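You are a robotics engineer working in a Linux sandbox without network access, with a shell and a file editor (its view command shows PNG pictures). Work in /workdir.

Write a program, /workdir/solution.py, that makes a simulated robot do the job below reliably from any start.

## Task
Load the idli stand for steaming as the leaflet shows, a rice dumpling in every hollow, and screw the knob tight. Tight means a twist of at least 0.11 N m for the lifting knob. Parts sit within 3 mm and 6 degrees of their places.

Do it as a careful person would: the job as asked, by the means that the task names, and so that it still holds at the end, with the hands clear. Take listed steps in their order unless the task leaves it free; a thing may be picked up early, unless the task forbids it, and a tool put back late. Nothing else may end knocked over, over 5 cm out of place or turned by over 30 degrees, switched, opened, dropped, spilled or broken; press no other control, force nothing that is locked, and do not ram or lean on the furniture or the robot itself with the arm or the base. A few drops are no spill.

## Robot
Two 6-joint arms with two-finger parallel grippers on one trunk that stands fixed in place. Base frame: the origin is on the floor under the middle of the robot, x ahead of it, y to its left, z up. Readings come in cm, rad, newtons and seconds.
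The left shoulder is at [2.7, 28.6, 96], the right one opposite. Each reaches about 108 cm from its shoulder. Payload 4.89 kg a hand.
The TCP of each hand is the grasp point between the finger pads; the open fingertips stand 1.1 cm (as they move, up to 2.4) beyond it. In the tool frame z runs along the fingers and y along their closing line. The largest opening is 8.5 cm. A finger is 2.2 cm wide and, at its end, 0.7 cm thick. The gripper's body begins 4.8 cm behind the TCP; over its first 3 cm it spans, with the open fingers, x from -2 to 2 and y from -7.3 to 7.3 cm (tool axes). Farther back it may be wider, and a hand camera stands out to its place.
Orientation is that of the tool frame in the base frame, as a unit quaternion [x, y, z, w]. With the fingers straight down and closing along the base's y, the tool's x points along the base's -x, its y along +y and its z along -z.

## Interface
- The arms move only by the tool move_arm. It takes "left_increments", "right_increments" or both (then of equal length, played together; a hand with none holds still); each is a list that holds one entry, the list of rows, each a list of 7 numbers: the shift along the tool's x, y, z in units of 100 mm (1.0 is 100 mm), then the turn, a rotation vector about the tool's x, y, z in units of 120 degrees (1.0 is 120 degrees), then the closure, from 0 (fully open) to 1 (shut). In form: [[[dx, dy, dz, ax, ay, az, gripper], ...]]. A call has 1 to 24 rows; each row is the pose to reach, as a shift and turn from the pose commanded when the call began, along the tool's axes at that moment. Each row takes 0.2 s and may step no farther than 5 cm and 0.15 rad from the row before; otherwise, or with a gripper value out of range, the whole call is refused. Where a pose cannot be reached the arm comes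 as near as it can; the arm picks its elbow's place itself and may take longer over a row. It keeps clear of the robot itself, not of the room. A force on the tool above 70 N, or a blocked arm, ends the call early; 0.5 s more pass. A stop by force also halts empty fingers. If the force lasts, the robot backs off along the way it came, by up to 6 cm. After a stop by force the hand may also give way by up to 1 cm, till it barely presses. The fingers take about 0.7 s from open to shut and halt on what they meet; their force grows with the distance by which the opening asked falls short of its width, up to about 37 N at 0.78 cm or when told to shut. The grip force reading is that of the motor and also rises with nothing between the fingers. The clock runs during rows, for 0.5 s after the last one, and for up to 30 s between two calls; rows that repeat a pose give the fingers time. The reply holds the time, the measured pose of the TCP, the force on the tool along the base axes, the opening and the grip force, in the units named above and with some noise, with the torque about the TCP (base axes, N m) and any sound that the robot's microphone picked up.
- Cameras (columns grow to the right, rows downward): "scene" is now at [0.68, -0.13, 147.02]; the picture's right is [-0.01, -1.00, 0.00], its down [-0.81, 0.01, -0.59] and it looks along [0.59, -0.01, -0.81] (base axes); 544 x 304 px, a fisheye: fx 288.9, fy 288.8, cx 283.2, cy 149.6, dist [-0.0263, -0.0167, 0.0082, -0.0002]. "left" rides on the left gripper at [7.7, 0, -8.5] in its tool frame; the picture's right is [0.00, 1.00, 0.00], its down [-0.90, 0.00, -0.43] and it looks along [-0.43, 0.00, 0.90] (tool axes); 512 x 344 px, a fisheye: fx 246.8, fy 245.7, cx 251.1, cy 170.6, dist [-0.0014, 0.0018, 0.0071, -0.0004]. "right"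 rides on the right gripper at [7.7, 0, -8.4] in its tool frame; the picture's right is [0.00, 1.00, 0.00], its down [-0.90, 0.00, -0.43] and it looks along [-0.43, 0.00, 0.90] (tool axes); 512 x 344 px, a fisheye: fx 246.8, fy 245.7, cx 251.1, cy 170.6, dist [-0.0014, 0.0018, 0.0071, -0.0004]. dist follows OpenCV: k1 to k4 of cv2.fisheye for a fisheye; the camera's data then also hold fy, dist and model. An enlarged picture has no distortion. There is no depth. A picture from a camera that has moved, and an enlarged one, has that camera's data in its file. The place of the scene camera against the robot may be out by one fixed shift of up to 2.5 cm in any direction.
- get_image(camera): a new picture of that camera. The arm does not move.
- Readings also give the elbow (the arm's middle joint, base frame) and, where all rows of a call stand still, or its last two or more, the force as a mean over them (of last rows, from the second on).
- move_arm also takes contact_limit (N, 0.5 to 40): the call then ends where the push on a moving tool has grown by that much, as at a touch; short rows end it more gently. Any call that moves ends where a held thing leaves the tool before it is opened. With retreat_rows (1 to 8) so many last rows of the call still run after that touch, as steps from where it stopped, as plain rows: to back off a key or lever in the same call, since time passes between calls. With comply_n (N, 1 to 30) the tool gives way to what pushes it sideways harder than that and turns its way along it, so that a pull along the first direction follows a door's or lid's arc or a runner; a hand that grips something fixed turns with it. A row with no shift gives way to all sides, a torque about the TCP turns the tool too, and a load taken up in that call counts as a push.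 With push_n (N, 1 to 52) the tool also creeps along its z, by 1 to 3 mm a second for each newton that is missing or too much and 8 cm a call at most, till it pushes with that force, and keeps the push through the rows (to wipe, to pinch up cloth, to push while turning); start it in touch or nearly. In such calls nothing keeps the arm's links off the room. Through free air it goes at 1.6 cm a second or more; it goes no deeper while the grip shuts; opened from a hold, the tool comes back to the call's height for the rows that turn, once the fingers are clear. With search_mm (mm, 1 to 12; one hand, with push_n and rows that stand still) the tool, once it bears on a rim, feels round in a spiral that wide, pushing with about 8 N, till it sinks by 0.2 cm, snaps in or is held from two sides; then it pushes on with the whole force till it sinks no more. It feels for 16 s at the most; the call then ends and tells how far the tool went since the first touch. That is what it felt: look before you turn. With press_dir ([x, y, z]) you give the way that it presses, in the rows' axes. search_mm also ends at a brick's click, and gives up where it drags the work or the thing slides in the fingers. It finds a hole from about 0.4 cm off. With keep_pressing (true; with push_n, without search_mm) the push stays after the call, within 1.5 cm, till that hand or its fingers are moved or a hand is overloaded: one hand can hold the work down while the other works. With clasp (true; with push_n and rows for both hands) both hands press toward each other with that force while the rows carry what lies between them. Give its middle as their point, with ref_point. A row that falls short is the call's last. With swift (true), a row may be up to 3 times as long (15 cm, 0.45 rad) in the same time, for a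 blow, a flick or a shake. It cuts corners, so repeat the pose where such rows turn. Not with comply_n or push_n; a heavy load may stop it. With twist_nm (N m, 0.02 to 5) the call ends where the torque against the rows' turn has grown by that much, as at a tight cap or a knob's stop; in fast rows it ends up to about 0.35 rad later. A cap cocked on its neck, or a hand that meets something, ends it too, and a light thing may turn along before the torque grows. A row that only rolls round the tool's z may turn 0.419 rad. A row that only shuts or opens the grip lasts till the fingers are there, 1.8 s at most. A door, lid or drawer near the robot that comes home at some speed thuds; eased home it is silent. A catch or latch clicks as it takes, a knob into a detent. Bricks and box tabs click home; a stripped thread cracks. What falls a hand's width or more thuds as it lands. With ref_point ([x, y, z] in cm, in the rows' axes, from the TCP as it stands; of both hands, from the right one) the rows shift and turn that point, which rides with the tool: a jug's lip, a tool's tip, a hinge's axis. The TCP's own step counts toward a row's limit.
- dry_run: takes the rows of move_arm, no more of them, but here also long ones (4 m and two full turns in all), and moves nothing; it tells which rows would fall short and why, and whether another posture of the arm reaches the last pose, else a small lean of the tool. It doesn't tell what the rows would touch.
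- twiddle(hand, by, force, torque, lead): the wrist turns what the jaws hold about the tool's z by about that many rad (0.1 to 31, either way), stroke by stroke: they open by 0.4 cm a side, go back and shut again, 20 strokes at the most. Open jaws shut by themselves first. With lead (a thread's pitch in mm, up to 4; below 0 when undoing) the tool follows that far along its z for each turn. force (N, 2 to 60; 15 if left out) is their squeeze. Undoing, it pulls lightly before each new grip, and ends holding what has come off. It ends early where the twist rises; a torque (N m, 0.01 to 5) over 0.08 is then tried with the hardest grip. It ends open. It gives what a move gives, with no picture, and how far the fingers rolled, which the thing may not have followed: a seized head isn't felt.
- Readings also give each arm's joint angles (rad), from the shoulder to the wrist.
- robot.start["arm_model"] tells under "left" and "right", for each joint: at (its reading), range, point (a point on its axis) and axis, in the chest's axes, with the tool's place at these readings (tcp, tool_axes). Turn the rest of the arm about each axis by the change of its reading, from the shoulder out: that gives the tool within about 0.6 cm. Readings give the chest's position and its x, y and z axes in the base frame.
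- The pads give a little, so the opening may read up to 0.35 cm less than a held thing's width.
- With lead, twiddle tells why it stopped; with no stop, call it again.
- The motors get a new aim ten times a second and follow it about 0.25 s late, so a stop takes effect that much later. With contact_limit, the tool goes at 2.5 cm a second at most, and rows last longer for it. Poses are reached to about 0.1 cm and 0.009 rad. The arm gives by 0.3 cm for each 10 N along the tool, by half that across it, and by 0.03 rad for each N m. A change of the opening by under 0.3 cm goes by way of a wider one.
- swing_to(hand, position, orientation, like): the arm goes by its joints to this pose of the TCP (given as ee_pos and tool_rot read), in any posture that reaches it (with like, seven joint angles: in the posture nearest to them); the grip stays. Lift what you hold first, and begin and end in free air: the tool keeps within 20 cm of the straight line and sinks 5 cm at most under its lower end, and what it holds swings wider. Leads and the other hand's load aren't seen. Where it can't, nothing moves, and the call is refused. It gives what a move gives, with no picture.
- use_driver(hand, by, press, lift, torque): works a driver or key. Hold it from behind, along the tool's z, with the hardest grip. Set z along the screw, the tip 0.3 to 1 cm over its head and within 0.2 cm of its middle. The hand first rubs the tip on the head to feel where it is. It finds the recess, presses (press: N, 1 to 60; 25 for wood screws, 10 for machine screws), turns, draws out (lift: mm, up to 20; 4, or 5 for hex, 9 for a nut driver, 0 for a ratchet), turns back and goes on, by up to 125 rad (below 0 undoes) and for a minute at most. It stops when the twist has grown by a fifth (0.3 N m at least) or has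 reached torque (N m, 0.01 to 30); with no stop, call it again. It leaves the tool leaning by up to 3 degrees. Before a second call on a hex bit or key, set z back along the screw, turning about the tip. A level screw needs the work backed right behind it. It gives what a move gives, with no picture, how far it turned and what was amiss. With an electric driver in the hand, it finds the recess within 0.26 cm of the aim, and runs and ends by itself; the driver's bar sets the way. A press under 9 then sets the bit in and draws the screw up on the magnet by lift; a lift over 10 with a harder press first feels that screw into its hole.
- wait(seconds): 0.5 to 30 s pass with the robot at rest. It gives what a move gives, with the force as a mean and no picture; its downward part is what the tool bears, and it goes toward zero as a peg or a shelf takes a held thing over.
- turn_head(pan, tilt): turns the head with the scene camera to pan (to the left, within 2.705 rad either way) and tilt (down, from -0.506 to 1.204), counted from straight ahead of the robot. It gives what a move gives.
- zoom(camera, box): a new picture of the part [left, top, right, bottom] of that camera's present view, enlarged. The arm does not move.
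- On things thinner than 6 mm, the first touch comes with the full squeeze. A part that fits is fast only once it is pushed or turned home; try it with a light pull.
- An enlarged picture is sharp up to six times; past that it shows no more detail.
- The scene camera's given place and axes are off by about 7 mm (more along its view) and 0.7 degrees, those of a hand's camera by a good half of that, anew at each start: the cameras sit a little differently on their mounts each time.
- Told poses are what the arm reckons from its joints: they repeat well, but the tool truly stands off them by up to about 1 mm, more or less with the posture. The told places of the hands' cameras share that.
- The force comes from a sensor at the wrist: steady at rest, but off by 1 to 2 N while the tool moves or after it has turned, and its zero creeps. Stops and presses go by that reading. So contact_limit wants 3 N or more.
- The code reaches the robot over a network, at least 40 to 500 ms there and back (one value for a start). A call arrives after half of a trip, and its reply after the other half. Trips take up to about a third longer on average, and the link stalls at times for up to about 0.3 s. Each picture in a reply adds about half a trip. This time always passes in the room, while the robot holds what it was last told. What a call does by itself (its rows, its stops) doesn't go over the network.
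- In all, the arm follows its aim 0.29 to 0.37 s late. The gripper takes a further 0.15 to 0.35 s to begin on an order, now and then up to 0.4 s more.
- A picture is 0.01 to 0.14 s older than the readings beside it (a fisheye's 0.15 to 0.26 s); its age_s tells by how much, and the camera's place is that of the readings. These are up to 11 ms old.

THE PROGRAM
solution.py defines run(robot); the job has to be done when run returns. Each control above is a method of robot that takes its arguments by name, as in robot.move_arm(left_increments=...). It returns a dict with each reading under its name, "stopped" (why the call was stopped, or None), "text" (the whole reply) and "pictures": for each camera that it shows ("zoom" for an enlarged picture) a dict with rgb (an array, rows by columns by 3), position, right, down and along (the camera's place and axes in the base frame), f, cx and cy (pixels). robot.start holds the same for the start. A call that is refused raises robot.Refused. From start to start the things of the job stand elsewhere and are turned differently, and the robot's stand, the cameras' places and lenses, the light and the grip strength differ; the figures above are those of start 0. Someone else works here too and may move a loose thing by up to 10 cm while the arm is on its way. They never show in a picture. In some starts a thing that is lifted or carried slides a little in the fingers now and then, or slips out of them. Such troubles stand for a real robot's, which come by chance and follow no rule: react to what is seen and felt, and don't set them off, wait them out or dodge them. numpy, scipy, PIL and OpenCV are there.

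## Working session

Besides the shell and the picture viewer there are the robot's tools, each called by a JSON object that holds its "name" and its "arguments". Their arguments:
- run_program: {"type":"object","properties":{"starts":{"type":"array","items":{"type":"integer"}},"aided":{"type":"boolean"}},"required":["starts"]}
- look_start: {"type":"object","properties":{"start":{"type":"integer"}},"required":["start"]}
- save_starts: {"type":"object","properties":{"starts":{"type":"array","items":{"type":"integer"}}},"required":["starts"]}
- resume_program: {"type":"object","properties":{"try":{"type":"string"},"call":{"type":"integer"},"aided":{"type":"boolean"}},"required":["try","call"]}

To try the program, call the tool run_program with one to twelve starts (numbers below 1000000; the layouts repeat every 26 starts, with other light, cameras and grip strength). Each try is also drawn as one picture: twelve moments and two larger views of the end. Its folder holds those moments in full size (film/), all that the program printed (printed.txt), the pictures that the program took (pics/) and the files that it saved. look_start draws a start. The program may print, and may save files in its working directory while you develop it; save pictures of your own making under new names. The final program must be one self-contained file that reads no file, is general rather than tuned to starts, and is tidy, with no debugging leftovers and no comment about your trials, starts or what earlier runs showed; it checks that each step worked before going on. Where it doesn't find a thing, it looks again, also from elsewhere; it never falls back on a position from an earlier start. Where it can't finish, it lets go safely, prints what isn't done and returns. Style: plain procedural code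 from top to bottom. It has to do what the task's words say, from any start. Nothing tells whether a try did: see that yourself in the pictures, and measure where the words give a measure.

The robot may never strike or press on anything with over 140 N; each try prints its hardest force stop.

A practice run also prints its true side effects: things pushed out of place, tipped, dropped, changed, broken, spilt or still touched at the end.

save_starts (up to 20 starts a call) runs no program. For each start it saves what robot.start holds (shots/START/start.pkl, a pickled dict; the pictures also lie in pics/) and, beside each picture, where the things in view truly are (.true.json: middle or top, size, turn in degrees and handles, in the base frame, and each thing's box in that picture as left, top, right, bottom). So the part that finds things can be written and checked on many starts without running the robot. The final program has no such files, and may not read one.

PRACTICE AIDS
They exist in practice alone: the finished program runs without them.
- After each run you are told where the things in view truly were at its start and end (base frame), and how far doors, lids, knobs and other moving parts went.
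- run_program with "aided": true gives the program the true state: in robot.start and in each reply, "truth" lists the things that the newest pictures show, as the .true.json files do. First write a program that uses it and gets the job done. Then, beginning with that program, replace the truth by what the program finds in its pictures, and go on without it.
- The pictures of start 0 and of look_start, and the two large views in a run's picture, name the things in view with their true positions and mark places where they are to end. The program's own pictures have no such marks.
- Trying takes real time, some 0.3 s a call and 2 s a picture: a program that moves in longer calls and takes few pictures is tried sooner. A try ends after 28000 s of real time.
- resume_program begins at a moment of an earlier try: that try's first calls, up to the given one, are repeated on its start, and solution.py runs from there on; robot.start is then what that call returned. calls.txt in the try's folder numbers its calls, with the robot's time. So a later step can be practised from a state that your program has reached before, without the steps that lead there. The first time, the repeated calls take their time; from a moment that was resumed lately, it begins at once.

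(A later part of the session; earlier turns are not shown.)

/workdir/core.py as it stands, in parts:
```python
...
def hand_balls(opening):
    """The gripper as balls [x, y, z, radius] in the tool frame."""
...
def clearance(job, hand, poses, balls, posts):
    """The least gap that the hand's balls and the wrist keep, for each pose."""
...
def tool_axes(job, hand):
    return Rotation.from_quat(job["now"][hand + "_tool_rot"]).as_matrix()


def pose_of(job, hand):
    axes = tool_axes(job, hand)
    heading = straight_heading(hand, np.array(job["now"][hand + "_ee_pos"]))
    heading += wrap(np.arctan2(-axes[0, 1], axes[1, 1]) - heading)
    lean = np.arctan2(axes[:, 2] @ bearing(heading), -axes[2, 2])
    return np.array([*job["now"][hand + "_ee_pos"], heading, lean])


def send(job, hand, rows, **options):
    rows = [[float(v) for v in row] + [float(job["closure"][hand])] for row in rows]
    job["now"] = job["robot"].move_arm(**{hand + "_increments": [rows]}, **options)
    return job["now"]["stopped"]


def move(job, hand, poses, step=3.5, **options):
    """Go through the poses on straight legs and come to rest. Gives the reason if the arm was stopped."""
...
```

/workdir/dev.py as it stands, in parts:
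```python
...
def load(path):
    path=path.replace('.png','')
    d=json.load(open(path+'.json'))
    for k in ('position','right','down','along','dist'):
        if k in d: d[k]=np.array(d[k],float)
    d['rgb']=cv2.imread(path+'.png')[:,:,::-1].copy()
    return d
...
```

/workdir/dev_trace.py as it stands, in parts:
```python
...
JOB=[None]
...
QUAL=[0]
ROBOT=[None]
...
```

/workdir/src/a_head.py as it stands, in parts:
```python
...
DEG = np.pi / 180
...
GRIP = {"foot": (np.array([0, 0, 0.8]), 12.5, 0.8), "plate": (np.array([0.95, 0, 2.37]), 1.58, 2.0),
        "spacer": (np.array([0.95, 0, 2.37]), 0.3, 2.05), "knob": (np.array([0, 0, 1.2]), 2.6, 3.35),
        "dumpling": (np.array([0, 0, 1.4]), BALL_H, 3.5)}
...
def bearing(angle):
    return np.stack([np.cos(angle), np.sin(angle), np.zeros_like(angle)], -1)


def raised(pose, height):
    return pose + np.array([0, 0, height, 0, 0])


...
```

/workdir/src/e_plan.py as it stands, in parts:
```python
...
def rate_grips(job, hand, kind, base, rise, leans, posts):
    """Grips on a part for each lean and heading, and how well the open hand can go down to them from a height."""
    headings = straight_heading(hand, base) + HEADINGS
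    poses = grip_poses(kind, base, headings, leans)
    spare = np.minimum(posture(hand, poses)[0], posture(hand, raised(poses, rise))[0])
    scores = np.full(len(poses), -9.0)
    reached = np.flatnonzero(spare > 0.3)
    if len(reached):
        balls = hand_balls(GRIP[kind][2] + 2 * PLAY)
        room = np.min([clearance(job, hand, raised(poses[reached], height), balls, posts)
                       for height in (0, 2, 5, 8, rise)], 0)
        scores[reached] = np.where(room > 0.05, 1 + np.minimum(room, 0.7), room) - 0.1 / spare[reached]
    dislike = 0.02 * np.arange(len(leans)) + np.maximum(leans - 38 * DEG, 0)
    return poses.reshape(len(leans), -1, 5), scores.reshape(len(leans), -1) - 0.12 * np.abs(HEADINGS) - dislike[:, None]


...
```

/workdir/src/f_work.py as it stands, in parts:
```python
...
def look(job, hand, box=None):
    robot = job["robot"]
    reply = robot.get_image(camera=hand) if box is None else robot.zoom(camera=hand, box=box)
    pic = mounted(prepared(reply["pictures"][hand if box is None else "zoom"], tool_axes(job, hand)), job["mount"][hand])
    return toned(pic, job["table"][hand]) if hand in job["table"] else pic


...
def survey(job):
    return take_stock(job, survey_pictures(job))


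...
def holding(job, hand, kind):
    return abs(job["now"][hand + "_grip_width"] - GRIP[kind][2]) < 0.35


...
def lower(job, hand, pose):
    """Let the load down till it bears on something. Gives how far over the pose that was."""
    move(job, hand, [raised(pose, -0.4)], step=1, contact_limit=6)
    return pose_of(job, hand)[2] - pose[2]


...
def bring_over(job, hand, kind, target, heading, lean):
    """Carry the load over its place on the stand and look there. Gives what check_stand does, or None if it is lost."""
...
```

```bash
cd /workdir && cat src/f_work.py; cat dev_trace.py; cat build.py
```

```text
# ---------------------------------------------------------------- looking

def look(job, hand, box=None):
    robot = job["robot"]
    reply = robot.get_image(camera=hand) if box is None else robot.zoom(camera=hand, box=box)
    pic = mounted(prepared(reply["pictures"][hand if box is None else "zoom"], tool_axes(job, hand)), job["mount"][hand])
    return toned(pic, job["table"][hand]) if hand in job["table"] else pic


def travel(job, hand, goal):
    """Take the hand and its load to a pose on a clear way. Gives the reason if it was stopped."""
    start, balls = pose_of(job, hand), hand_balls(job["now"][hand + "_grip_width"])
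    if gap(start, goal) < 0.3 and np.abs(start - goal)[2:].max() < 0.2:
        return None
    if job["held"]:
        balls = np.vstack([balls, load_balls(job["held"], goal[4])])
    way = plan_way(job, hand, start, goal, balls, obstacles(job, "stand" if job["held"] == "foot" else None))
    if way is None:
        raise RuntimeError(f"there is no clear way for the {hand} hand")
    return move(job, hand, way)


def take_over(job, hand):
    """Make room for this hand, and go by its own measure of the stand."""
    travel(job, OTHER[hand], REST[OTHER[hand]])
    job["stand"] = job["axis"].get(hand, job["stand"])


def stand_is_at(job, base):
    shift = (base - job["stand"]) * [1, 1, 0]
    job["stand"] = job["stand"] + shift
    job["axis"] = {hand: axis + shift for hand, axis in job["axis"].items()}


def plate_pose(pic, base):
    """The place, axes and quality of a level plate that lies near base."""
    base = fit(pic, "rim", base, np.eye(3), SLIDE)[0]
    return fit(pic, "plate", base, turned(hollows_yaw(pic, base)), SLIDE_AND_TURN, (0.45, 0.3, 0.3))


def take_stock(job, pics):
    """Note where the stand, the loose parts and the obstacles are."""
    job["wall"] = find_wall(pics)
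    job["leaflet"] = find_box(pics, LEAFLET_DEPTH / 2, LEAFLET_WIDTH / 2, 0)
    job["tray"] = find_box(pics, TRAY_SIDE / 2, TRAY_SIDE / 2, 1.0)
    if job["plates"]:
        found = find_discs(pics, PLATE_R, top_plate(job)[2] - TABLE + FACE_H, 1,
                           lambda points: np.hypot(*np.moveaxis(points - job["stand"], -1, 0)[:2]) < 12)
    else:
        found = find_discs(pics, FOOT_R, FOOT_H, 1)
    if found and gap(found[0][0], job["stand"]) > 1:
        stand_is_at(job, found[0][0])
    job["things"] = []

    def free(points):
        x, y = points[..., 0], points[..., 1]
        clear = (y > job["wall"] + 1) & (x > 59) & (x < 120)
        if job["leaflet"] is not None:
            clear &= outside_box(x - 8, y, np.add(job["leaflet"], [0, 0, 0, 8, 0])) > 0.8
        for centre in [thing["base"] for thing in job["things"] if thing["kind"] == "plate"]:
            clear &= np.hypot(x - centre[0], y - centre[1]) > PLATE_R
        return clear & (np.hypot(x - job["stand"][0], y - job["stand"][1]) > FOOT_R + 0.5)

    for centre, _ in find_discs(pics, PLATE_R, FACE_H, job["loose"]["plate"], free):
        base, axes, _ = max((plate_pose(pic, centre - [0, 0, FACE_H]) for pic in pics), key=lambda pose: pose[2])
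        job["things"].append({"kind": "plate", "base": base, "yaw": yaw_of(axes)})
    for kind in BLOB:
        grid = on_support(job, table_grid(0, 0.3))
        for base in find_small(pics, kind, grid[free(grid) & (grid[..., 1] < 32)], job["loose"][kind]):
            job["things"].append({"kind": kind, "base": base})
    return bool(found)


def survey_pictures(job):
    pics = {}
    for hand in SIDE:
        travel(job, hand, REST[hand])
    for hand in SIDE:
        if job["closure"][hand]:
            set_fingers(job, hand, FULL_OPENING)
        pics[hand] = [look(job, hand, box) for box in SURVEY_BOXES[hand]]
        job["table"].setdefault(hand, table_colour(pics[hand]))
    return [toned(pic, job["table"][hand]) for hand in SIDE for pic in pics[hand]]


def survey(job):
    return take_stock(job, survey_pictures(job))


def viewpoint(job, hand, target, aside, lean, slant, height):
    """A pose for the camera to see a target from that height, slant and side, or as near to that as it can."""
    balls, posts = hand_balls(FULL_OPENING), obstacles(job)
    for easing in np.linspace(0, 1, 21):
        heading = straight_heading(hand, target) + aside * (1 - easing)
        eye = target + [0, 0, height] - bearing(heading) * height * np.tan(slant + easing * (55 * DEG - slant))
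        pose = poses_at(eye, CAMERA, heading, lean + easing * (40 * DEG - lean))
        if posture(hand, pose)[0][0] > 1 and clearance(job, hand, pose, balls, posts)[0] > 2:
            break
    return pose[0]


def calibrate(job, hand):
    """Find how the hand's camera sits on its mount, and the stand's axis, from views of the foot from several sides."""
    take_over(job, hand)
    pics = []
    for number in range(16):
        aside, lean, slant, height = CALIBRATION_VIEWS[number % len(CALIBRATION_VIEWS)]
        travel(job, hand, viewpoint(job, hand, job["stand"], aside * DEG, lean * DEG, slant * DEG, height))
        pic = look(job, hand)
        found = find_discs([pic], FOOT_R, FOOT_H, 1)
        if not found:
            survey(job)
        elif gap(found[0][0], job["stand"]) > 2:
            stand_is_at(job, found[0][0])
            pics = []
        else:
            pics = pics[1 - len(CALIBRATION_VIEWS):] + [pic]
        if len(pics) == len(CALIBRATION_VIEWS):
            mount, base, quality = fit_mount(pics, job["stand"])
            if quality > 0.6:
                job["mount"][hand], job["axis"][hand], job["stand"] = mount, base, base
                return
    raise RuntimeError("the stand's foot could not be measured")


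def measure(job, pic, thing):
    """Set a loose thing's place from a close picture. Gives how far it was off, or None if it is not there."""
    kind, expected = thing["kind"], thing["base"]
    if kind == "plate":
        base, axes, quality = plate_pose(pic, expected)
        if quality > 0.4:
            thing["yaw"] = yaw_of(axes)
    else:
        around = np.stack(np.meshgrid(*[np.arange(-2, 2.01, 0.125)] * 2, [0]), -1).reshape(-1, 3)
        found = find_small([pic], kind, on_support(job, expected + around), 1)
        if not found:
            return None
        base, _, quality = fit(pic, kind, found[0], np.eye(3), SLIDE, (0.3, 0.3) if kind == "spacer" else (0.6, 0.4, 0.3))
    if quality < 0.4:
        return None
    thing["base"] = base
    return gap(base, expected)


def check_stand(job, pic):
    """Look for the stand where it was. Gives the top plate's place and axes, or None if it has been moved."""
    if job["plates"]:
        base, axes, quality = fit(pic, "plate", top_plate(job), turned(job["yaw"]), ROCK)
    else:
        base, axes, quality = fit(pic, "foot", job["stand"], np.eye(3), SLIDE)
    if quality < 0.15 or gap(base, job["stand"]) > 0.6:
        return None
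    job["yaw"] = yaw_of(axes)
    return base, axes


# ---------------------------------------------------------------- handling

def opening_for(kind):
    return GRIP[kind][2] + 2 * PLAY


def holding(job, hand, kind):
    return abs(job["now"][hand + "_grip_width"] - GRIP[kind][2]) < 0.35


def let_go(job, hand, pose):
    """Open the fingers a little and draw the hand straight up to a pose."""
    set_fingers(job, hand, opening_for(job["held"]) - 0.3)
    job["held"] = None
    move(job, hand, [pose])


def take_hold(job, hand, kind, pose):
    """Go down gently to a grip from above it and shut the fingers. If that fails, the hand comes back up empty."""
    start = pose_of(job, hand)
    job["held"] = kind
    if not (move(job, hand, [raised(pose, 4)]) or move(job, hand, [pose], step=1, contact_limit=5)):
        set_fingers(job, hand, GRIP[kind][2] - (0.6 if kind == "dumpling" else 1.5))
        if holding(job, hand, kind):
            return True
    let_go(job, hand, start)
    return False


def lower(job, hand, pose):
    """Let the load down till it bears on something. Gives how far over the pose that was."""
    move(job, hand, [raised(pose, -0.4)], step=1, contact_limit=6)
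    return pose_of(job, hand)[2] - pose[2]


def choose(job, kind, target, yaw):
    """The hand, the thing and the two grips for the next part; things near the stand go first."""
    things = sorted((thing for thing in job["things"] if thing["kind"] == kind),
                    key=lambda thing: gap(thing["base"], job["stand"]))
    plans = []
    for thing in things:
        for hand in ("left", "right") if kind == "plate" else ("right", "left"):
            turn = None if yaw is None else yaw - thing["yaw"]
            plans.append((*plan_transfer(job, hand, kind, thing, target, turn), hand, thing))
            if plans[-1][0] > 1.45:
                break
        if max(plan[0] for plan in plans) > 1:
            break
    best = max(plans, key=lambda plan: plan[0], default=[0])
    return best[1:] if best[0] > 0 else None


def fetch(job, kind, target, yaw=None):
    """Pick up a part for a place on the stand. Gives the hand, and the heading and lean to put it there with."""
    for _ in range(6):
        plan = choose(job, kind, target(), yaw)
        if plan is None:
            survey(job)
            continue
        pick, put, hand, thing = plan
        take_over(job, hand)
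        set_fingers(job, hand, opening_for(kind))
        travel(job, hand, raised(pick, HOVER))
        off = measure(job, look(job, hand), thing)
        if off is None:
            survey(job)
        elif off < 0.5:
            pick = grip_poses(kind, thing["base"], pick[3], pick[4])[0]
            if yaw is not None and abs(wrap(yaw - thing["yaw"] - put[3] + pick[3], THIRD)) < 5 * DEG:
                put[3] += wrap(yaw - thing["yaw"] - put[3] + pick[3], THIRD)
            if take_hold(job, hand, kind, pick):
                job["things"] = [other for other in job["things"] if other is not thing]
                if not move(job, hand, [raised(pick, 5)]) and holding(job, hand, kind):
                    return hand, put[3], put[4], thing.get("yaw", 0) + put[3] - pick[3]
                let_go(job, hand, raised(pick, HOVER))
                survey(job)
    raise RuntimeError(f"no {kind} could be picked up")


def bring_over(job, hand, kind, target, heading, lean):
    """Carry the load over its place on the stand and look there. Gives what check_stand does, or None if it is lost."""
    pose = raised(grip_poses(kind, target(), heading, lean)[0], rise_over_rod(kind, target()))
    if travel(job, hand, pose) or not holding(job, hand, kind):
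        return None
    seen = check_stand(job, look(job, hand))
    if seen is None:
        raise RuntimeError("the stand has moved")
    return seen


def thread(job, kind, yaw=None):
    """Put a plate, a spacer or the knob on the rod. Gives the hand that did it."""
    def target():
        return seat(job, kind) + [0, 0, THREAD_H * (kind == "knob")]

    for _ in range(4):
        hand, heading, lean, new_yaw = fetch(job, kind, target, yaw)
        if bring_over(job, hand, kind, target, heading, lean) is None:
            let_go(job, hand, pose_of(job, hand))
            survey(job)
            continue
        top, pose = pose_of(job, hand), grip_poses(kind, target(), heading, lean)[0]
        short = lower(job, hand, pose)
        if short > 0.3:
            raise RuntimeError(f"the {kind} did not go on the rod")
        let_go(job, hand, top)
        job["loose"][kind] -= 1
        if kind == "plate":
            job["plates"], job["filled"], job["yaw"] = job["plates"] + 1, set(), new_yaw
        job["spacers"] += kind == "spacer"
        check_stand(job, look(job, hand))
        return hand
    raise RuntimeError(f"the {kind} could not be brought to the stand")


def fill_hollow(job, number):
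    def target():
        return hollows_of(top_plate(job), turned(job["yaw"]), NEST_H + DROP)[number]

    for _ in range(4):
        hand, heading, lean, _ = fetch(job, "dumpling", target)
        seen = bring_over(job, hand, "dumpling", target, heading, lean)
        if seen is None:
            let_go(job, hand, pose_of(job, hand))
            survey(job)
            continue
        top = pose_of(job, hand)
        pose = grip_poses("dumpling", hollows_of(*seen, NEST_H + DROP)[number], heading, lean)[0]
        move(job, hand, [pose + [0, 0, top[2] - pose[2], 0, 0]])
        move(job, hand, [pose], step=1, contact_limit=4)
        let_go(job, hand, top)
        job["loose"]["dumpling"] -= 1
        job["filled"].add(number)
        check_stand(job, look(job, hand))
        return
    raise RuntimeError("a hollow could not be filled")


def shift_stand(job):
    """Set the empty stand a little nearer if the arms could not work on it where it is."""
    spot = stand_spot(job)
    if spot is None:
        raise RuntimeError("there is no free place for the stand within reach")
    if gap(spot, job["stand"]) == 0:
        return
    hand = "right"
    take_over(job, hand)
    leans, posts = np.array(LEANS["foot"]) * DEG, obstacles(job, "stand")
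    picks, here = rate_grips(job, hand, "foot", job["stand"], 5, leans, posts)
    puts, there = rate_grips(job, hand, "foot", spot, 5, leans, posts)
    best = np.unravel_index(np.argmax(np.minimum(here, there)), here.shape)
    pick, put = picks[best], picks[best] + [*(spot - job["stand"]), 0, 0]
    set_fingers(job, hand, opening_for("foot"))
    travel(job, hand, raised(pick, 7))
    if check_stand(job, look(job, hand)) and take_hold(job, hand, "foot", pick):
        move(job, hand, [raised(pick, 1.2), raised(put, 1.2)], step=0.6)
        lower(job, hand, put)
        let_go(job, hand, raised(put, 7))
        stand_is_at(job, spot)


def screw_knob(job):
    knob = seat(job, "knob") + [0, 0, THREAD_H + 3.7 - GRIP["knob"][1] - GRIP["knob"][0][2]]
    plans = [(hand, *rate_grips(job, hand, "knob", knob, 4.5, np.zeros(1), obstacles(job))) for hand in SIDE]
    hand, poses, scores = max(plans, key=lambda plan: plan[2].max())
    take_over(job, hand)
    pose = poses[0, np.argmax(scores)]
    pose[:2] = job["stand"][:2]
    set_fingers(job, hand, opening_for("knob"))
    travel(job, hand, raised(pose, 4.5))
    move(job, hand, [pose], step=1, contact_limit=5)
    for _ in range(6):
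        job["now"] = job["robot"].twiddle(hand=hand, by=14, force=15, torque=KNOB_TORQUE, lead=PITCH_MM)
        if job["now"]["stopped"] and "twist" in job["now"]["stopped"]:
            break
    job["closure"][hand] = 1 - opening_for("knob") / FULL_OPENING
    move(job, hand, [raised(pose_of(job, hand), 5)])


def load_stand(job):
    for hand in SIDE:
        move(job, hand, [raised(pose_of(job, hand), 5), REST[hand]])
    if not survey(job):
        raise RuntimeError("the stand was not found")
    calibrate(job, "right")
    survey(job)
    shift_stand(job)
    job["axis"] = {}
    calibrate(job, "right")
    calibrate(job, "left")
    survey(job)
    for tier in range(3):
        thread(job, "plate", job["yaw"] if tier else None)
        hollows = hollows_of(top_plate(job), turned(job["yaw"]))
        for number in np.argsort([-gap(hollow, shoulder("right")) for hollow in hollows]):
            fill_hollow(job, number)
        thread(job, "spacer" if tier < 2 else "knob")
    screw_knob(job)


def run(robot):
    job = {"robot": robot, "now": robot.start, "closure": {"left": 0, "right": 0}, "held": None,
           "mount": {hand: np.zeros(6) for hand in SIDE}, "table": {}, "axis": {},
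           "wall": -68.0, "leaflet": None, "tray": None, "things": [], "loose": dict(COUNT),
           "stand": np.array([200, 0, TABLE]), "plates": 0, "spacers": 0, "filled": set(), "yaw": 0.0}
    try:
        load_stand(job)
    except RuntimeError as trouble:
        print("Not finished:", trouble)
        return
    for hand in SIDE:
        travel(job, hand, REST[hand])
import pickle,sys
LOG=[];TRUTH=[[]]
def _fmt(v):
    if isinstance(v,np.ndarray):
        if v.shape==(5,): return '[%.1f %.1f %.2f h%.0f l%.0f]'%(*v[:3],*(v[3:]/DEG))
        if v.shape==(3,3): return '(yaw %.1f tilt %.1f)'%(yaw_of(v)/DEG,np.arccos(min(v[2,2],1))/DEG)
        return str(np.round(v,2))
    if isinstance(v,(float,np.floating)): return '%.2f'%v
    if isinstance(v,dict): return _fmt(v['base']) if 'base' in v else ''
    if isinstance(v,(tuple,list)): return ' '.join(filter(None,map(_fmt,v)))[:160]
    if callable(v): return ''
    return str(v)[:110]
JOB=[None]
def _trace(name,only=None):
    if name not in globals(): return
    f=globals()[name]
    def g(*a,**k):
        if isinstance(a[0],dict) and 'robot' in a[0]: JOB[0]=a[0]
        r=f(*a,**k)
        if only is None or only(r): print('%6.1f #%d'%(JOB[0]['now']['time'],ROBOT[0].n),name,_fmt([x for x in a if not isinstance(x,list)]),'->',_fmt(r))
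        return r
    globals()[name]=g
for n in 'take_stock measure check_stand take_hold lower choose fit_mount stand_is_at held_offset filled_hollows locate_stand'.split(): _trace(n)
for n in ('send',): _trace(n,lambda r:r)
_fit=fit
def fit(*a,**k):
    r=_fit(*a,**k);QUAL[0]=r[2];return r
QUAL=[0]
ROBOT=[None]
class Spy:
    def __init__(s,r): s.r=r;s.n=0;s.start=r.start;s.Refused=r.Refused
    def __getattr__(s,name):
        f=getattr(s.r,name)
        def g(**k):
            r=f(**k);s.n+=1
            if name=='twiddle': print('   twiddle',r['stopped'],r.get('fingers rolled'),r[k['hand']+'_ee_pos'],r[k['hand']+'_ft_torque'],r[k['hand']+'_wrist_force'])
            if r.get('sound') or 'sound' in r['text']: print('   SOUND',[l for l in r['text'].split('\n') if 'sound' in l])
            if name in('get_image','zoom'):
                j=JOB[0];p={a:b for a,b in list(r['pictures'].values())[0].items() if a!='rgb'}
                fr=sys._getframe(2);T=r.get('truth') or []
                LOG.append(dict(tag=fr.f_code.co_name,n=s.n,cam=k['camera'],pic=p,truth=T,
                    now={a:b for a,b in j['now'].items() if a not in('pictures','text','truth','arm_model')},
                    job=pickle.loads(pickle.dumps({a:b for a,b in j.items() if a not in('robot','now')}))))
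                st=[t for t in T if t['name']=='stand foot']
                if st and j['plates'] and name=='get_image':
                    c=np.array(st[0]['centre']);on=[t for t in T if gap(t['centre'],c)<8 and t['centre'][2]>top_plate(j)[2] and t is not st[0]]
                    if on and not j['held']: print('      true:',c[:2],*['| %s r%.1f z%.1f y%d t%d'%(t['name'].split()[1][:2],gap(t['centre'],c),t['centre'][2],t['yaw']-90 if 'plate' in t['name'] else np.degrees(np.arctan2(*(np.array(t['centre'])-c)[1::-1])),t['tilt']) for t in on])
            return r
        return g
_run=run
def run(robot):
    ROBOT[0]=Spy(robot)
    _ls=load_stand
    def ls(job): JOB[0]=job;_ls(job)
    globals()['load_stand']=ls
    try: _run(ROBOT[0])
    finally:
        pickle.dump(LOG,open('log.pkl','wb'));print('\n'*40)
import sys,glob
parts=[open(f).read().strip('\n') for f in sorted(glob.glob('src/*.py'))]
parts+=[open(f).read().strip('\n') for f in sys.argv[1:]]
open('solution.py','w').write('\n\n\n'.join(parts)+'\n')
open('core.py','w').write('\n\n\n'.join(parts[:len(parts)-len(sys.argv[1:])])+'\n')
```

```bash
cd /workdir && python3 build.py dev_trace.py && ls runs | tail -15
```

```text
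009_start0
010_start0
011_start0
012_start1
012_start16
013_start26
013_start29
013_start32
013_start33
013_start39
013_start40
013_start43
013_start47
013_start48
013_start51
```

{"name": "run_program", "arguments": {"starts": [0], "aided": true}}

```text
start 0: the program ran to its end; ended at 246 s after 127 calls; force stops 0; side effects: idli spacer is still touched; picture: runs/014_start0/film.png
truly, at the start (base frame, cm): stand foot middle [78.2, -12.8, 81.5], turned 0.0 degrees; idli plate middle [76.3, 6.4, 75.4], turned -96.0 degrees; rice dumpling middle [68.5, -7.2, 75.7], turned -178.0 degrees; rice dumpling middle [87.9, -57.2, 75.7], turned -89.0 degrees; rice dumpling middle [91.3, -43.6, 75.7], turned -179.0 degrees; brass spacer middle [90.1, -15.9, 74.9], turned -62.0 degrees; idli plate middle [76.8, 31.4, 75.4], turned 23.0 degrees; rice dumpling middle [96.3, -23.0, 75.7], turned 149.0 degrees; rice dumpling middle [82.4, -46.0, 76.1], turned 20.0 degrees; rice dumpling middle [66.4, -49.2, 75.7], turned 100.0 degrees; brass spacer middle [82.8, -26.2, 74.9], turned 144.0 degrees; idli plate middle [95.5, 1.0, 75.4], turned -87.0 degrees; rice dumpling middle [71.6, -41.6, 76.1], turned -178.0 degrees; rice dumpling middle [104.9, -47.5, 75.7], turned 132.0 degrees; rice dumpling middle [77.5, -57.3, 75.7], turned -102.0 degrees; lifting knob middle [101.5, -32.6, 75.7], turned -138.0 degrees
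truly, at the end (base frame, cm): stand foot middle [78.2, -12.8, 81.5], turned 0.0 degrees; idli plate middle [78.2, -12.8, 77.0], turned -106.0 degrees; rice dumpling middle [81.5, -9.6, 77.6], turned 94.0 degrees; rice dumpling middle [87.9, -57.2, 75.7], turned -89.0 degrees; rice dumpling middle [91.9, -43.6, 75.7], turned 179.0 degrees; brass spacer middle [78.5, -12.8, 89.9], turned -65.0 degrees; idli plate middle [76.8, 31.4, 75.4], turned 23.0 degrees; rice dumpling middle [79.2, -17.0, 77.6], turned -178.0 degrees; rice dumpling middle [83.0, -45.8, 76.1], turned 19.0 degrees; rice dumpling middle [66.4, -49.2, 75.7], turned 100.0 degrees; brass spacer middle [82.8, -26.2, 74.9], turned 144.0 degrees; idli plate middle [95.5, 1.0, 75.4], turned -87.0 degrees; rice dumpling middle [74.3, -11.6, 77.7], turned -98.0 degrees; rice dumpling middle [104.9, -47.5, 75.7], turned 132.0 degrees; rice dumpling middle [77.5, -57.3, 75.7], turned -102.0 degrees; lifting knob middle [101.5, -32.6, 75.7], turned -138.0 degrees
 43.8 tilt 3.5)
 158.1 #83 choose dumpling [ 79.34 -17.02  76.43] None -> [97.0 -22.2 76.98 h4 l22] [78.9 -17.3 79.41 h37 l22] right [ 97.5 -22.2  74. ]
      true: [ 78.2 -12.8] | pl r0.1 z77.0 y-196 t1 | du r4.6 z77.5 y44 t1
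 163.9 #86 measure [ 96.16 -22.8   74.  ] -> 1.46
 163.9 #86 choose dumpling [ 79.34 -17.02  76.43] None -> [95.6 -22.8 76.98 h4 l22] [78.9 -17.3 79.41 h37 l22] right [ 96.16 -22.8   74.  ]
      true: [ 78.2 -12.8] | pl r0.1 z77.0 y-196 t1 | du r4.6 z77.5 y44 t1
 167.6 #89 measure [ 96.2  -22.83  74.  ] -> 0.04
 174.6 #92 take_hold right dumpling [95.7 -22.9 76.98 h4 l22] -> True
 179.5 #95 check_stand  -> [ 78.02 -12.75  75.68] (yaw 44.7 tilt 2.3)
      true: [ 78.2 -12.8] | pl r0.0 z77.0 y-196 t0 | du r4.6 z77.6 y44 t0 | du r4.3 z77.6 y-76 t3
 192.0 #100 check_stand  -> [ 77.98 -12.71  75.66] (yaw 44.4 tilt 1.3)
 192.0 #100 choose dumpling [ 73.97 -11.47  76.43] None -> [71.8 -41.4 77.38 h1 l22] [73.5 -11.6 79.41 h14 l22] right [ 72.3 -41.4  74.4]
      true: [ 78.2 -12.8] | pl r0.0 z77.0 y-196 t0 | du r4.6 z77.6 y44 t0 | du r4.3 z77.6 y-76 t3
 196.9 #103 measure [ 71.46 -41.46  74.4 ] -> 0.84
 196.9 #103 choose dumpling [ 73.97 -11.47  76.43] None -> [71.2 -41.0 77.38 h-59 l22] [73.5 -11.6 79.41 h14 l22] right [ 71.46 -41.46  74.4 ]
      true: [ 78.2 -12.8] | pl r0.0 z77.0 y-196 t0 | du r4.6 z77.6 y44 t0 | du r4.3 z77.6 y-76 t3
 202.2 #106 measure [ 71.6  -41.32  74.4 ] -> 0.20
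 208.7 #109 take_hold right dumpling [71.3 -40.9 77.38 h-59 l22] -> True
 214.2 #112 check_stand  -> [ 78.15 -12.87  75.66] (yaw 43.1 tilt 2.1)
      true: [ 78.2 -12.8] | pl r0.0 z77.0 y-196 t0 | du r4.6 z77.6 y44 t0 | du r4.3 z77.6 y-76 t3 | du r4.1 z77.7 y162 t10
 227.0 #117 check_stand  -> [ 78.17 -12.85  75.63] (yaw 43.0 tilt 1.5)
 227.0 #117 choose spacer [ 78.28 -12.68  78.4 ] None -> [90.1 -15.9 76.84 h8 l27] [78.0 -12.7 81.24 h4 l27] right [ 90.3 -15.9  74. ]
      true: [ 78.2 -12.8] | pl r0.0 z77.0 y-196 t0 | du r4.6 z77.6 y44 t0 | du r4.3 z77.6 y-76 t3 | du r4.1 z77.7 y162 t10
 232.1 #120 measure [ 89.94 -15.81  74.  ] -> 0.37
 239.1 #123 take_hold right spacer [89.7 -15.8 76.84 h8 l27] -> True
 243.6 #126 check_stand  -> [ 77.98 -12.79  75.64] (yaw 43.5 tilt 1.8)
 245.7 #127 send right -> stopped in row 3 (right hand): the force on the tool changed by as much as was asked; the commanded pose now l
 245.7 #127 lower right [78.0 -12.7 81.24 h4 l27] -> 10.49
Not finished: the spacer did not go on the rod
```

```bash
cd /workdir && grep -v '^$' runs/014_start0/printed.txt | cut -c1-220; ls runs/014_start0/pics | tr '\n' ' '
```

```text
   6.2 #7 stand_is_at [ 78.2  -12.4   74.85] -> None
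   6.2 #7 take_stock  -> True
  25.4 #15 fit_mount [ 78.2 -12.4  74. ] -> [ 0.47  0.15 -0.59  0.   -0.    0.  ] [ 78.28 -12.68  74.  ] 0.78
  29.0 #21 take_stock  -> True
  51.9 #35 take_stock  -> True
  58.6 #37 fit_mount [ 78.28 -12.68  74.  ] -> [ 0.83  0.05 -1.22 -0.   -0.01  0.  ] [ 78.28 -12.68  74.  ] 0.84
  79.8 #46 fit_mount [ 78.28 -12.68  74.  ] -> [-0.18  0.41 -0.29  0.01 -0.01  0.01] [ 78.21 -12.81  74.  ] 0.72
  83.9 #52 take_stock  -> True
  83.9 #52 choose plate [ 78.21 -12.81  75.6 ] None -> [75.9 6.5 78.06 h-17 l36] [77.7 -12.5 79.66 h-29 l36] left [76.48  6.3  74.  ]
  92.6 #55 measure [76.17  6.47 74.  ] -> 0.35
  99.3 #58 take_hold left plate [75.6 6.7 78.06 h-17 l36] -> True
 104.3 #61 check_stand  -> [ 78.11 -12.7   74.  ] (yaw 0.0 tilt 0.0)
 111.8 #62 lower left [77.7 -12.5 79.66 h-29 l36] -> -0.03
      true: [ 78.2 -12.8] | pl r0.1 z77.0 y-196 t0
 116.4 #65 check_stand  -> [ 78.14 -12.79  75.57] (yaw 43.5 tilt 1.3)
 116.4 #65 choose dumpling [81.45 -9.74 76.43] None -> [68.5 -7.7 76.98 h-6 l22] [81.3 -9.2 79.41 h-70 l22] right [69.  -7.8 74. ]
      true: [ 78.2 -12.8] | pl r0.1 z77.0 y-196 t0
 127.9 #69 measure [68.37 -7.06 74.  ] -> 0.97
 127.9 #69 choose dumpling [81.52 -9.6  76.43] None -> [67.9 -7.2 76.98 h18 l22] [81.3 -9.1 79.41 h-70 l22] right [68.37 -7.06 74.  ]
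      true: [ 78.2 -12.8] | pl r0.1 z77.0 y-196 t0
 132.0 #72 measure [68.38 -7.12 74.  ] -> 0.06
 139.0 #75 take_hold right dumpling [67.9 -7.3 76.98 h18 l22] -> True
 145.6 #78 check_stand  -> [ 78.12 -12.6   75.64] (yaw 44.1 tilt 1.3)
      true: [ 78.2 -12.8] | pl r0.1 z77.0 y-196 t1 | du r4.6 z77.5 y44 t1
 158.1 #83 check_stand  -> [ 78.1  -12.63  75.63] (yaw 43.8 tilt 3.5)
 158.1 #83 choose dumpling [ 79.34 -17.02  76.43] None -> [97.0 -22.2 76.98 h4 l22] [78.9 -17.3 79.41 h37 l22] right [ 97.5 -22.2  74. ]
      true: [ 78.2 -12.8] | pl r0.1 z77.0 y-196 t1 | du r4.6 z77.5 y44 t1
 163.9 #86 measure [ 96.16 -22.8   74.  ] -> 1.46
 163.9 #86 choose dumpling [ 79.34 -17.02  76.43] None -> [95.6 -22.8 76.98 h4 l22] [78.9 -17.3 79.41 h37 l22] right [ 96.16 -22.8   74.  ]
      true: [ 78.2 -12.8] | pl r0.1 z77.0 y-196 t1 | du r4.6 z77.5 y44 t1
 167.6 #89 measure [ 96.2  -22.83  74.  ] -> 0.04
 174.6 #92 take_hold right dumpling [95.7 -22.9 76.98 h4 l22] -> True
 179.5 #95 check_stand  -> [ 78.02 -12.75  75.68] (yaw 44.7 tilt 2.3)
      true: [ 78.2 -12.8] | pl r0.0 z77.0 y-196 t0 | du r4.6 z77.6 y44 t0 | du r4.3 z77.6 y-76 t3
 192.0 #100 check_stand  -> [ 77.98 -12.71  75.66] (yaw 44.4 tilt 1.3)
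 192.0 #100 choose dumpling [ 73.97 -11.47  76.43] None -> [71.8 -41.4 77.38 h1 l22] [73.5 -11.6 79.41 h14 l22] right [ 72.3 -41.4  74.4]
      true: [ 78.2 -12.8] | pl r0.0 z77.0 y-196 t0 | du r4.6 z77.6 y44 t0 | du r4.3 z77.6 y-76 t3
 196.9 #103 measure [ 71.46 -41.46  74.4 ] -> 0.84
 196.9 #103 choose dumpling [ 73.97 -11.47  76.43] None -> [71.2 -41.0 77.38 h-59 l22] [73.5 -11.6 79.41 h14 l22] right [ 71.46 -41.46  74.4 ]
      true: [ 78.2 -12.8] | pl r0.0 z77.0 y-196 t0 | du r4.6 z77.6 y44 t0 | du r4.3 z77.6 y-76 t3
 202.2 #106 measure [ 71.6  -41.32  74.4 ] -> 0.20
 208.7 #109 take_hold right dumpling [71.3 -40.9 77.38 h-59 l22] -> True
 214.2 #112 check_stand  -> [ 78.15 -12.87  75.66] (yaw 43.1 tilt 2.1)
      true: [ 78.2 -12.8] | pl r0.0 z77.0 y-196 t0 | du r4.6 z77.6 y44 t0 | du r4.3 z77.6 y-76 t3 | du r4.1 z77.7 y162 t10
 227.0 #117 check_stand  -> [ 78.17 -12.85  75.63] (yaw 43.0 tilt 1.5)
 227.0 #117 choose spacer [ 78.28 -12.68  78.4 ] None -> [90.1 -15.9 76.84 h8 l27] [78.0 -12.7 81.24 h4 l27] right [ 90.3 -15.9  74. ]
      true: [ 78.2 -12.8] | pl r0.0 z77.0 y-196 t0 | du r4.6 z77.6 y44 t0 | du r4.3 z77.6 y-76 t3 | du r4.1 z77.7 y162 t10
 232.1 #120 measure [ 89.94 -15.81  74.  ] -> 0.37
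 239.1 #123 take_hold right spacer [89.7 -15.8 76.84 h8 l27] -> True
 243.6 #126 check_stand  -> [ 77.98 -12.79  75.64] (yaw 43.5 tilt 1.8)
 245.7 #127 send right -> stopped in row 3 (right hand): the force on the tool changed by as much as was asked; the commanded pose now l
 245.7 #127 lower right [78.0 -12.7 81.24 h4 l27] -> 10.49
Not finished: the spacer did not go on the rod
000_left.json 000_left.png 000_right.json 000_right.png 000_scene.json 000_scene.png 004_zoom.json 004_zoom.png 005_zoom.json 005_zoom.png 006_zoom.json 006_zoom.png 007_zoom.json 007_zoom.png 008_zoom.json 008_zoom.png 011_right.json 011_right.png 013_right.json 013_right.png 016_right.json 016_right.png 018_right.json 018_right.png 021_zoom.json 021_zoom.png 022_zoom.json 022_zoom.png 023_zoom.json 023_zoom.png 024_zoom.json 024_zoom.png 025_zoom.json 025_zoom.png 028_right.json 028_right.png 030_right.json 030_right.png 033_right.json 033_right.png 035_right.json 035_right.png 038_zoom.json 038_zoom.png 039_zoom.json 039_zoom.png 040_zoom.json 040_zoom.png 041_zoom.json 041_zoom.png 042_zoom.json 042_zoom.png 045_right.json 045_right.png 049_left.json 049_left.png 051_left.json 051_left.png 054_left.json 054_left.png 056_left.json 056_left.png 059_zoom.json 059_zoom.png 060_zoom.json 060_zoom.png 061_zoom.json 061_zoom.png 062_zoom.json 062_zoom.png 063_zoom.json 063_zoom.png 067_left.json 067_left.png 074_left.json 074_left.png 079_left.json 079_left.png 084_right.json 084_right.png 088_right.json 088_right.png 096_right.json 096_right.png 102_right.json 102_right.png 106_right.json 106_right.png 109_right.json 109_right.png 116_right.json 116_right.png 122_right.json 122_right.png 125_right.json 125_right.png 129_right.json 129_right.png 136_right.json 136_right.png 142_right.json 142_right.png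 145_right.json 145_right.png 152_right.json 152_right.png 
```

View /workdir/runs/014_start0/film.png

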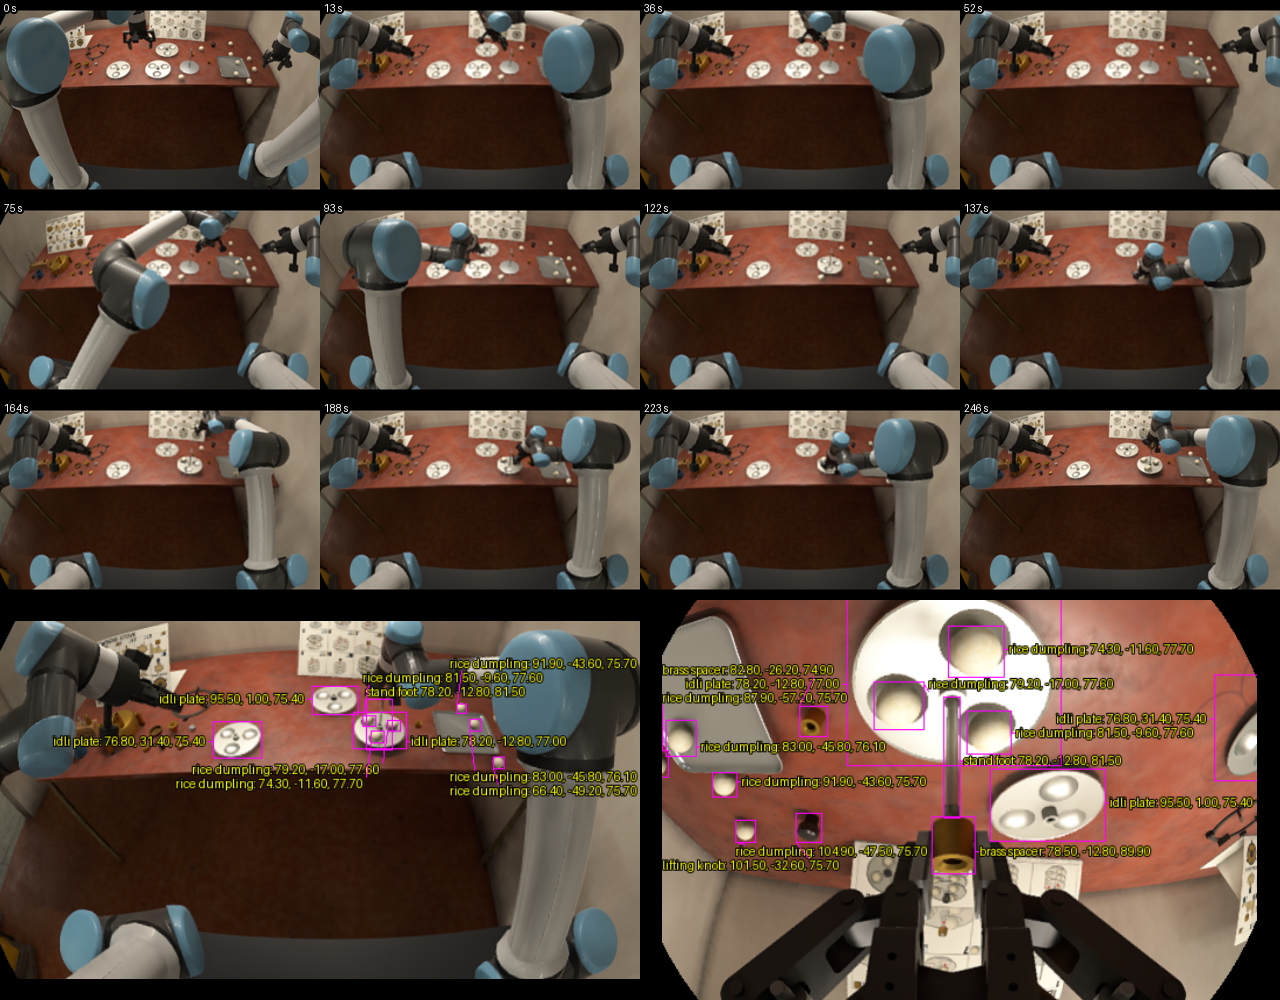

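```bash
cd /workdir && tail -4 runs/014_start0/calls.txt | cut -c1-200 && cat > dev_search.py <<'E'
def run(robot):
    job={"robot":robot,"now":robot.start,"closure":{"left":0,"right":1-(2.05-1.5)/8.5}}
    hand='right'
    print(pose_of(job,hand),job['now'][hand+'_wrist_force'])
    down=tool_axes(job,hand).T@[0,0,-1]
    send(job,hand,[[0]*6]*3,push_n=6,search_mm=5,press_dir=[float(v) for v in down])
    print(job['now']['text'])
    print(pose_of(job,hand))
    r=robot.get_image(camera=hand)
    for t in r['truth']:
        if t['name'] in('brass spacer','stand foot'): print(t['name'],t['centre'],t['tilt'])
    print('\n'*10)
E
python3 build.py dev_search.py; python3 -c "
import pickle,numpy as np
m=pickle.load(open('mounts.pkl','rb'))
np.set_printoptions(precision=3,suppress=True)
for k,v in m.items(): print(k,v)
"
```

```text
124 240.8 s move_arm
125 243.6 s move_arm
126 243.8 s get_image
127 245.7 s move_arm
('runs/013_start26', 'left') [ 0.068  0.417 -0.039  0.003  0.005 -0.002  0.     0.059  0.041  0.007
  0.   ]
('runs/013_start26', 'right') [-0.555  0.193  0.379  0.001  0.003  0.001  0.     0.238 -0.073  0.003
  0.   ]
('runs/013_start29', 'left') [-0.562  0.444  0.322  0.003  0.006  0.001  0.    -0.125  0.049  0.003
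  0.   ]
('runs/013_start29', 'right') [ 0.373 -0.371 -0.122 -0.    -0.004  0.001  0.    -0.013  0.124 -0.002
  0.   ]
('runs/013_start32', 'left') [-0.359  0.264  0.088  0.002 -0.001  0.003  0.    -0.085  0.101 -0.012
  0.   ]
('runs/013_start32', 'right') [-0.355 -0.089 -0.104 -0.001  0.002  0.     0.     0.103  0.035  0.012
  0.   ]
('runs/013_start33', 'left') [ 0.019  0.102  0.232  0.004  0.002  0.006  0.    -0.167  0.045 -0.014
  0.   ]
('runs/013_start33', 'right') [-0.261  0.199 -0.058 -0.    -0.003  0.003  0.    -0.162  0.013  0.006
  0.   ]
('runs/013_start39', 'left') [-0.331  0.425 -0.055 -0.003 -0.     0.002  0.    -0.121 -0.09   0.014
  0.   ]
('runs/013_start39', 'right') [ 0.016 -0.071 -0.942 -0.001 -0.001  0.008  0.    -0.051 -0.124  0.008
  0.   ]
('runs/013_start40', 'left') [-0.097 -0.097 -0.782  0.004  0.01  -0.001  0.     0.005  0.03  -0.01
  0.   ]
('runs/013_start40', 'right') [-0.681  0.296  0.924  0.001  0.005 -0.002  0.     0.093  0.063  0.008
  0.   ]
('runs/013_start43', 'left') [ 0.237  0.362  0.028  0.002  0.002  0.006  0.    -0.026  0.016  0.041
  0.   ]
('runs/013_start43', 'right') [-0.381 -0.215 -0.542 -0.001  0.003  0.002  0.     0.011  0.135  0.03
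  0.   ]
('runs/013_start47', 'left') [-0.322  0.172  0.506 -0.002  0.006 -0.001  0.    -0.135 -0.    -0.034
  0.   ]
('runs/013_start47', 'right') [-0.092  0.108 -0.637  0.005 -0.003 -0.007  0.    -0.014 -0.132  0.001
  0.   ]
('runs/013_start48', 'left') [ 0.14  -0.087 -0.481  0.003 -0.002 -0.002  0.    -0.116  0.104 -0.022
  0.   ]
('runs/013_start48', 'right') [-0.231  0.324 -0.165  0.007 -0.004 -0.002  0.    -0.129  0.091  0.013
  0.   ]
('runs/013_start51', 'left') [ 0.377  0.147 -0.798 -0.001 -0.008  0.     0.    -0.106  0.099  0.004
  0.   ]
('runs/013_start51', 'right') [-0.445 -0.05   0.167  0.001 -0.003 -0.005  0.    -0.057  0.159 -0.003
  0.   ]
```

{"name": "resume_program", "arguments": {"try": "runs/014_start0", "call": 127, "aided": true}}

```text
start 0: the program ran to its end; ended at 255 s after 2 calls; force stops 0; side effects: idli spacer is still touched; picture: runs/015_start0/film.png
truly, at the start (base frame, cm): stand foot middle [78.2, -12.8, 81.5], turned 0.0 degrees; idli plate middle [76.3, 6.4, 75.4], turned -96.0 degrees; rice dumpling middle [68.5, -7.2, 75.7], turned -178.0 degrees; rice dumpling middle [87.9, -57.2, 75.7], turned -89.0 degrees; rice dumpling middle [91.3, -43.6, 75.7], turned -179.0 degrees; brass spacer middle [90.1, -15.9, 74.9], turned -62.0 degrees; idli plate middle [76.8, 31.4, 75.4], turned 23.0 degrees; rice dumpling middle [96.3, -23.0, 75.7], turned 149.0 degrees; rice dumpling middle [82.4, -46.0, 76.1], turned 20.0 degrees; rice dumpling middle [66.4, -49.2, 75.7], turned 100.0 degrees; brass spacer middle [82.8, -26.2, 74.9], turned 144.0 degrees; idli plate middle [95.5, 1.0, 75.4], turned -87.0 degrees; rice dumpling middle [71.6, -41.6, 76.1], turned -178.0 degrees; rice dumpling middle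 [104.9, -47.5, 75.7], turned 132.0 degrees; rice dumpling middle [77.5, -57.3, 75.7], turned -102.0 degrees; lifting knob middle [101.5, -32.6, 75.7], turned -138.0 degrees
truly, at the end (base frame, cm): stand foot middle [78.2, -12.8, 81.5], turned 0.0 degrees; idli plate middle [78.2, -12.8, 77.0], turned -106.0 degrees; rice dumpling middle [81.5, -9.6, 77.6], turned 94.0 degrees; rice dumpling middle [87.9, -57.2, 75.7], turned -89.0 degrees; rice dumpling middle [91.9, -43.6, 75.7], turned 179.0 degrees; brass spacer middle [78.3, -12.8, 81.9], turned -65.0 degrees; idli plate middle [76.8, 31.4, 75.4], turned 23.0 degrees; rice dumpling middle [79.2, -17.0, 77.6], turned -178.0 degrees; rice dumpling middle [83.0, -45.8, 76.1], turned 19.0 degrees; rice dumpling middle [66.4, -49.2, 75.7], turned 100.0 degrees; brass spacer middle [82.8, -26.2, 74.9], turned 144.0 degrees; idli plate middle [95.5, 1.0, 75.4], turned -87.0 degrees; rice dumpling middle [74.3, -11.6, 77.7], turned -98.0 degrees; rice dumpling middle [104.9, -47.5, 75.7], turned 132.0 degrees; rice dumpling middle [77.5, -57.3, 75.7], turned -102.0 degrees; lifting knob middle [101.5, -32.6, 75.7], turned -138.0 degrees
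[ 7.80200000e+01 -1.27600000e+01  9.17500000e+01  7.37834607e-02
  4.66612107e-01] [-0.1, -0.1, -1.0]
time: 254.9
left_ee_pos: [45.96, 29.83, 114.16]
left_tool_rot: [0.207, 0.931, -0.067, 0.292]
left_wrist_force: [1.4, -0.7, 1.1]
left_mean force: [1.11, -0.67, -0.17]
left_ft_torque: [0.13, 0.26, -0.02]
left_grip_width: 3.15
left_grasp_force: 0.2
left_joint angles: [-0.272, -0.579, 0.0, 2.206, 2.112, 1.187, -0.613]
left_elbow: [-16.21, 35.1, 131.6]
right_ee_pos: [77.83, -12.77, 83.71]
right_tool_rot: [-0.036, 0.97, 0.008, 0.239]
right_wrist_force: [-0.1, 0.0, -0.3]
right_mean force: [-0.88, -0.18, 0.61]
right_ft_torque: [0.01, 0.02, 0.01]
right_grip_width: 1.95
right_grasp_force: 36.8
right_joint angles: [0.237, 0.731, 0.0, 1.602, 2.813, 1.648, 0.143]
right_elbow: [33.4, -34.6, 127.61]
right joints allow a turn about the tool's z of: [2.793, -3.142]
the right tool went since the first touch: [-0.12, -0.01, -7.94]
chest position: [-0.01, -0.0, 96.01]
chest axes: [[1.0, 0.0, 0.0], [0.0, 1.0, 0.0], [0.0, 0.0, 1.0]]
head pan, tilt: [-0.014, 0.941]
[ 7.78300000e+01 -1.27700000e+01  8.37100000e+01  7.37766408e-02
  4.83097838e-01]
stand foot [78.2, -12.8, 81.5] 0
brass spacer [78.3, -12.8, 81.9] 1
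brass spacer [82.8, -26.2, 74.9] 0
```

```bash
cd /workdir && python3 - <<'E'
import re
s=open('src/f_work.py').read()
s=s.replace('''        short = lower(job, hand, pose)
        if short > 0.3:
''','''        short = lower(job, hand, pose)
        if short > 0.3:
            down = tool_axes(job, hand).T @ [0, 0, -1]
            send(job, hand, [[0] * 6] * 3, push_n=6, search_mm=6, press_dir=down.tolist())
            pose[:2] = pose_of(job, hand)[:2]
            short = lower(job, hand, pose)
        if short > 0.3:
''')
s=s.replace('''                if not move(job, hand, [raised(pick, 5)]) and holding(job, hand, kind):
''','''                if not move(job, hand, [raised(pick, 5)]) and holding(job, hand, kind):
                    look(job, hand)
''')
s=s.replace('''    if seen is None:
        raise RuntimeError("the stand has moved")
    return seen
''','''    if seen is None:
        survey(job)
        return bring_over(job, hand, kind, target, heading, lean)
    return seen
''')
s=s.replace('''        if job["closure"][hand]:
            set_fingers''','''        if job["closure"][hand] and not job["held"]:
            set_fingers''')
open('src/f_work.py','w').write(s)
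s=open('src/e_plan.py').read()
s=s.replace('''        room = np.min([clearance(job, hand, raised(poses[reached], height), balls, posts)
                       for height in (0, 2, 5, 8, rise)], 0)
''','''        room = np.min([clearance(job, hand, raised(poses[reached], height), balls, posts)
                       for height in (0, 2, 5, 8, rise)]
                      + [clearance(job, hand, poses[reached], hand_balls(GRIP[kind][2]), posts) + 0.2], 0)
''')
open('src/e_plan.py','w').write(s)
s=open('dev_trace.py').read()
s=s.replace('''                st=[t for t in T''','''                if j['held'] and name=='get_image':
                    h=k['camera'];P=np.array(j['now'][h+'_ee_pos']);A=tool_axes(j,h);kd=j['held']
                    c=[t for t in T if kd in t['name']]
                    if c:
                        t=min(c,key=lambda t:np.linalg.norm(np.array(t['centre'])-P))
                        nom=P+A@GRIP[kd][0]+[0,0,dict(plate=1.4,spacer=.95,knob=1.75,dumpling=1.68,foot=7.55)[kd]-GRIP[kd][1]]
                        d=np.array(t['centre'])-nom;hd=pose_of(j,h)[3]
                        print('      held %s: ahead %.2f side %.2f up %.2f tilt %d yaw %d w %.2f'%(kd,d@bearing(hd),d@bearing(hd+np.pi/2),d[2],t['tilt'],t['yaw']-hd/DEG,j['now'][h+'_grip_width']))
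                st=[t for t in T''')
s=s.replace("'%6.1f #%d'%(JOB[0]['now']['time'],ROBOT[0].n),name,","'%6.1f #%d'%(JOB[0]['now']['time'],ROBOT[0].n),name,*(['q%.2f'%QUAL[0]] if name in('measure','check_stand') else []),")
open('dev_trace.py','w').write(s)
E
python3 build.py dev_trace.py
```

```text
(no output)
```

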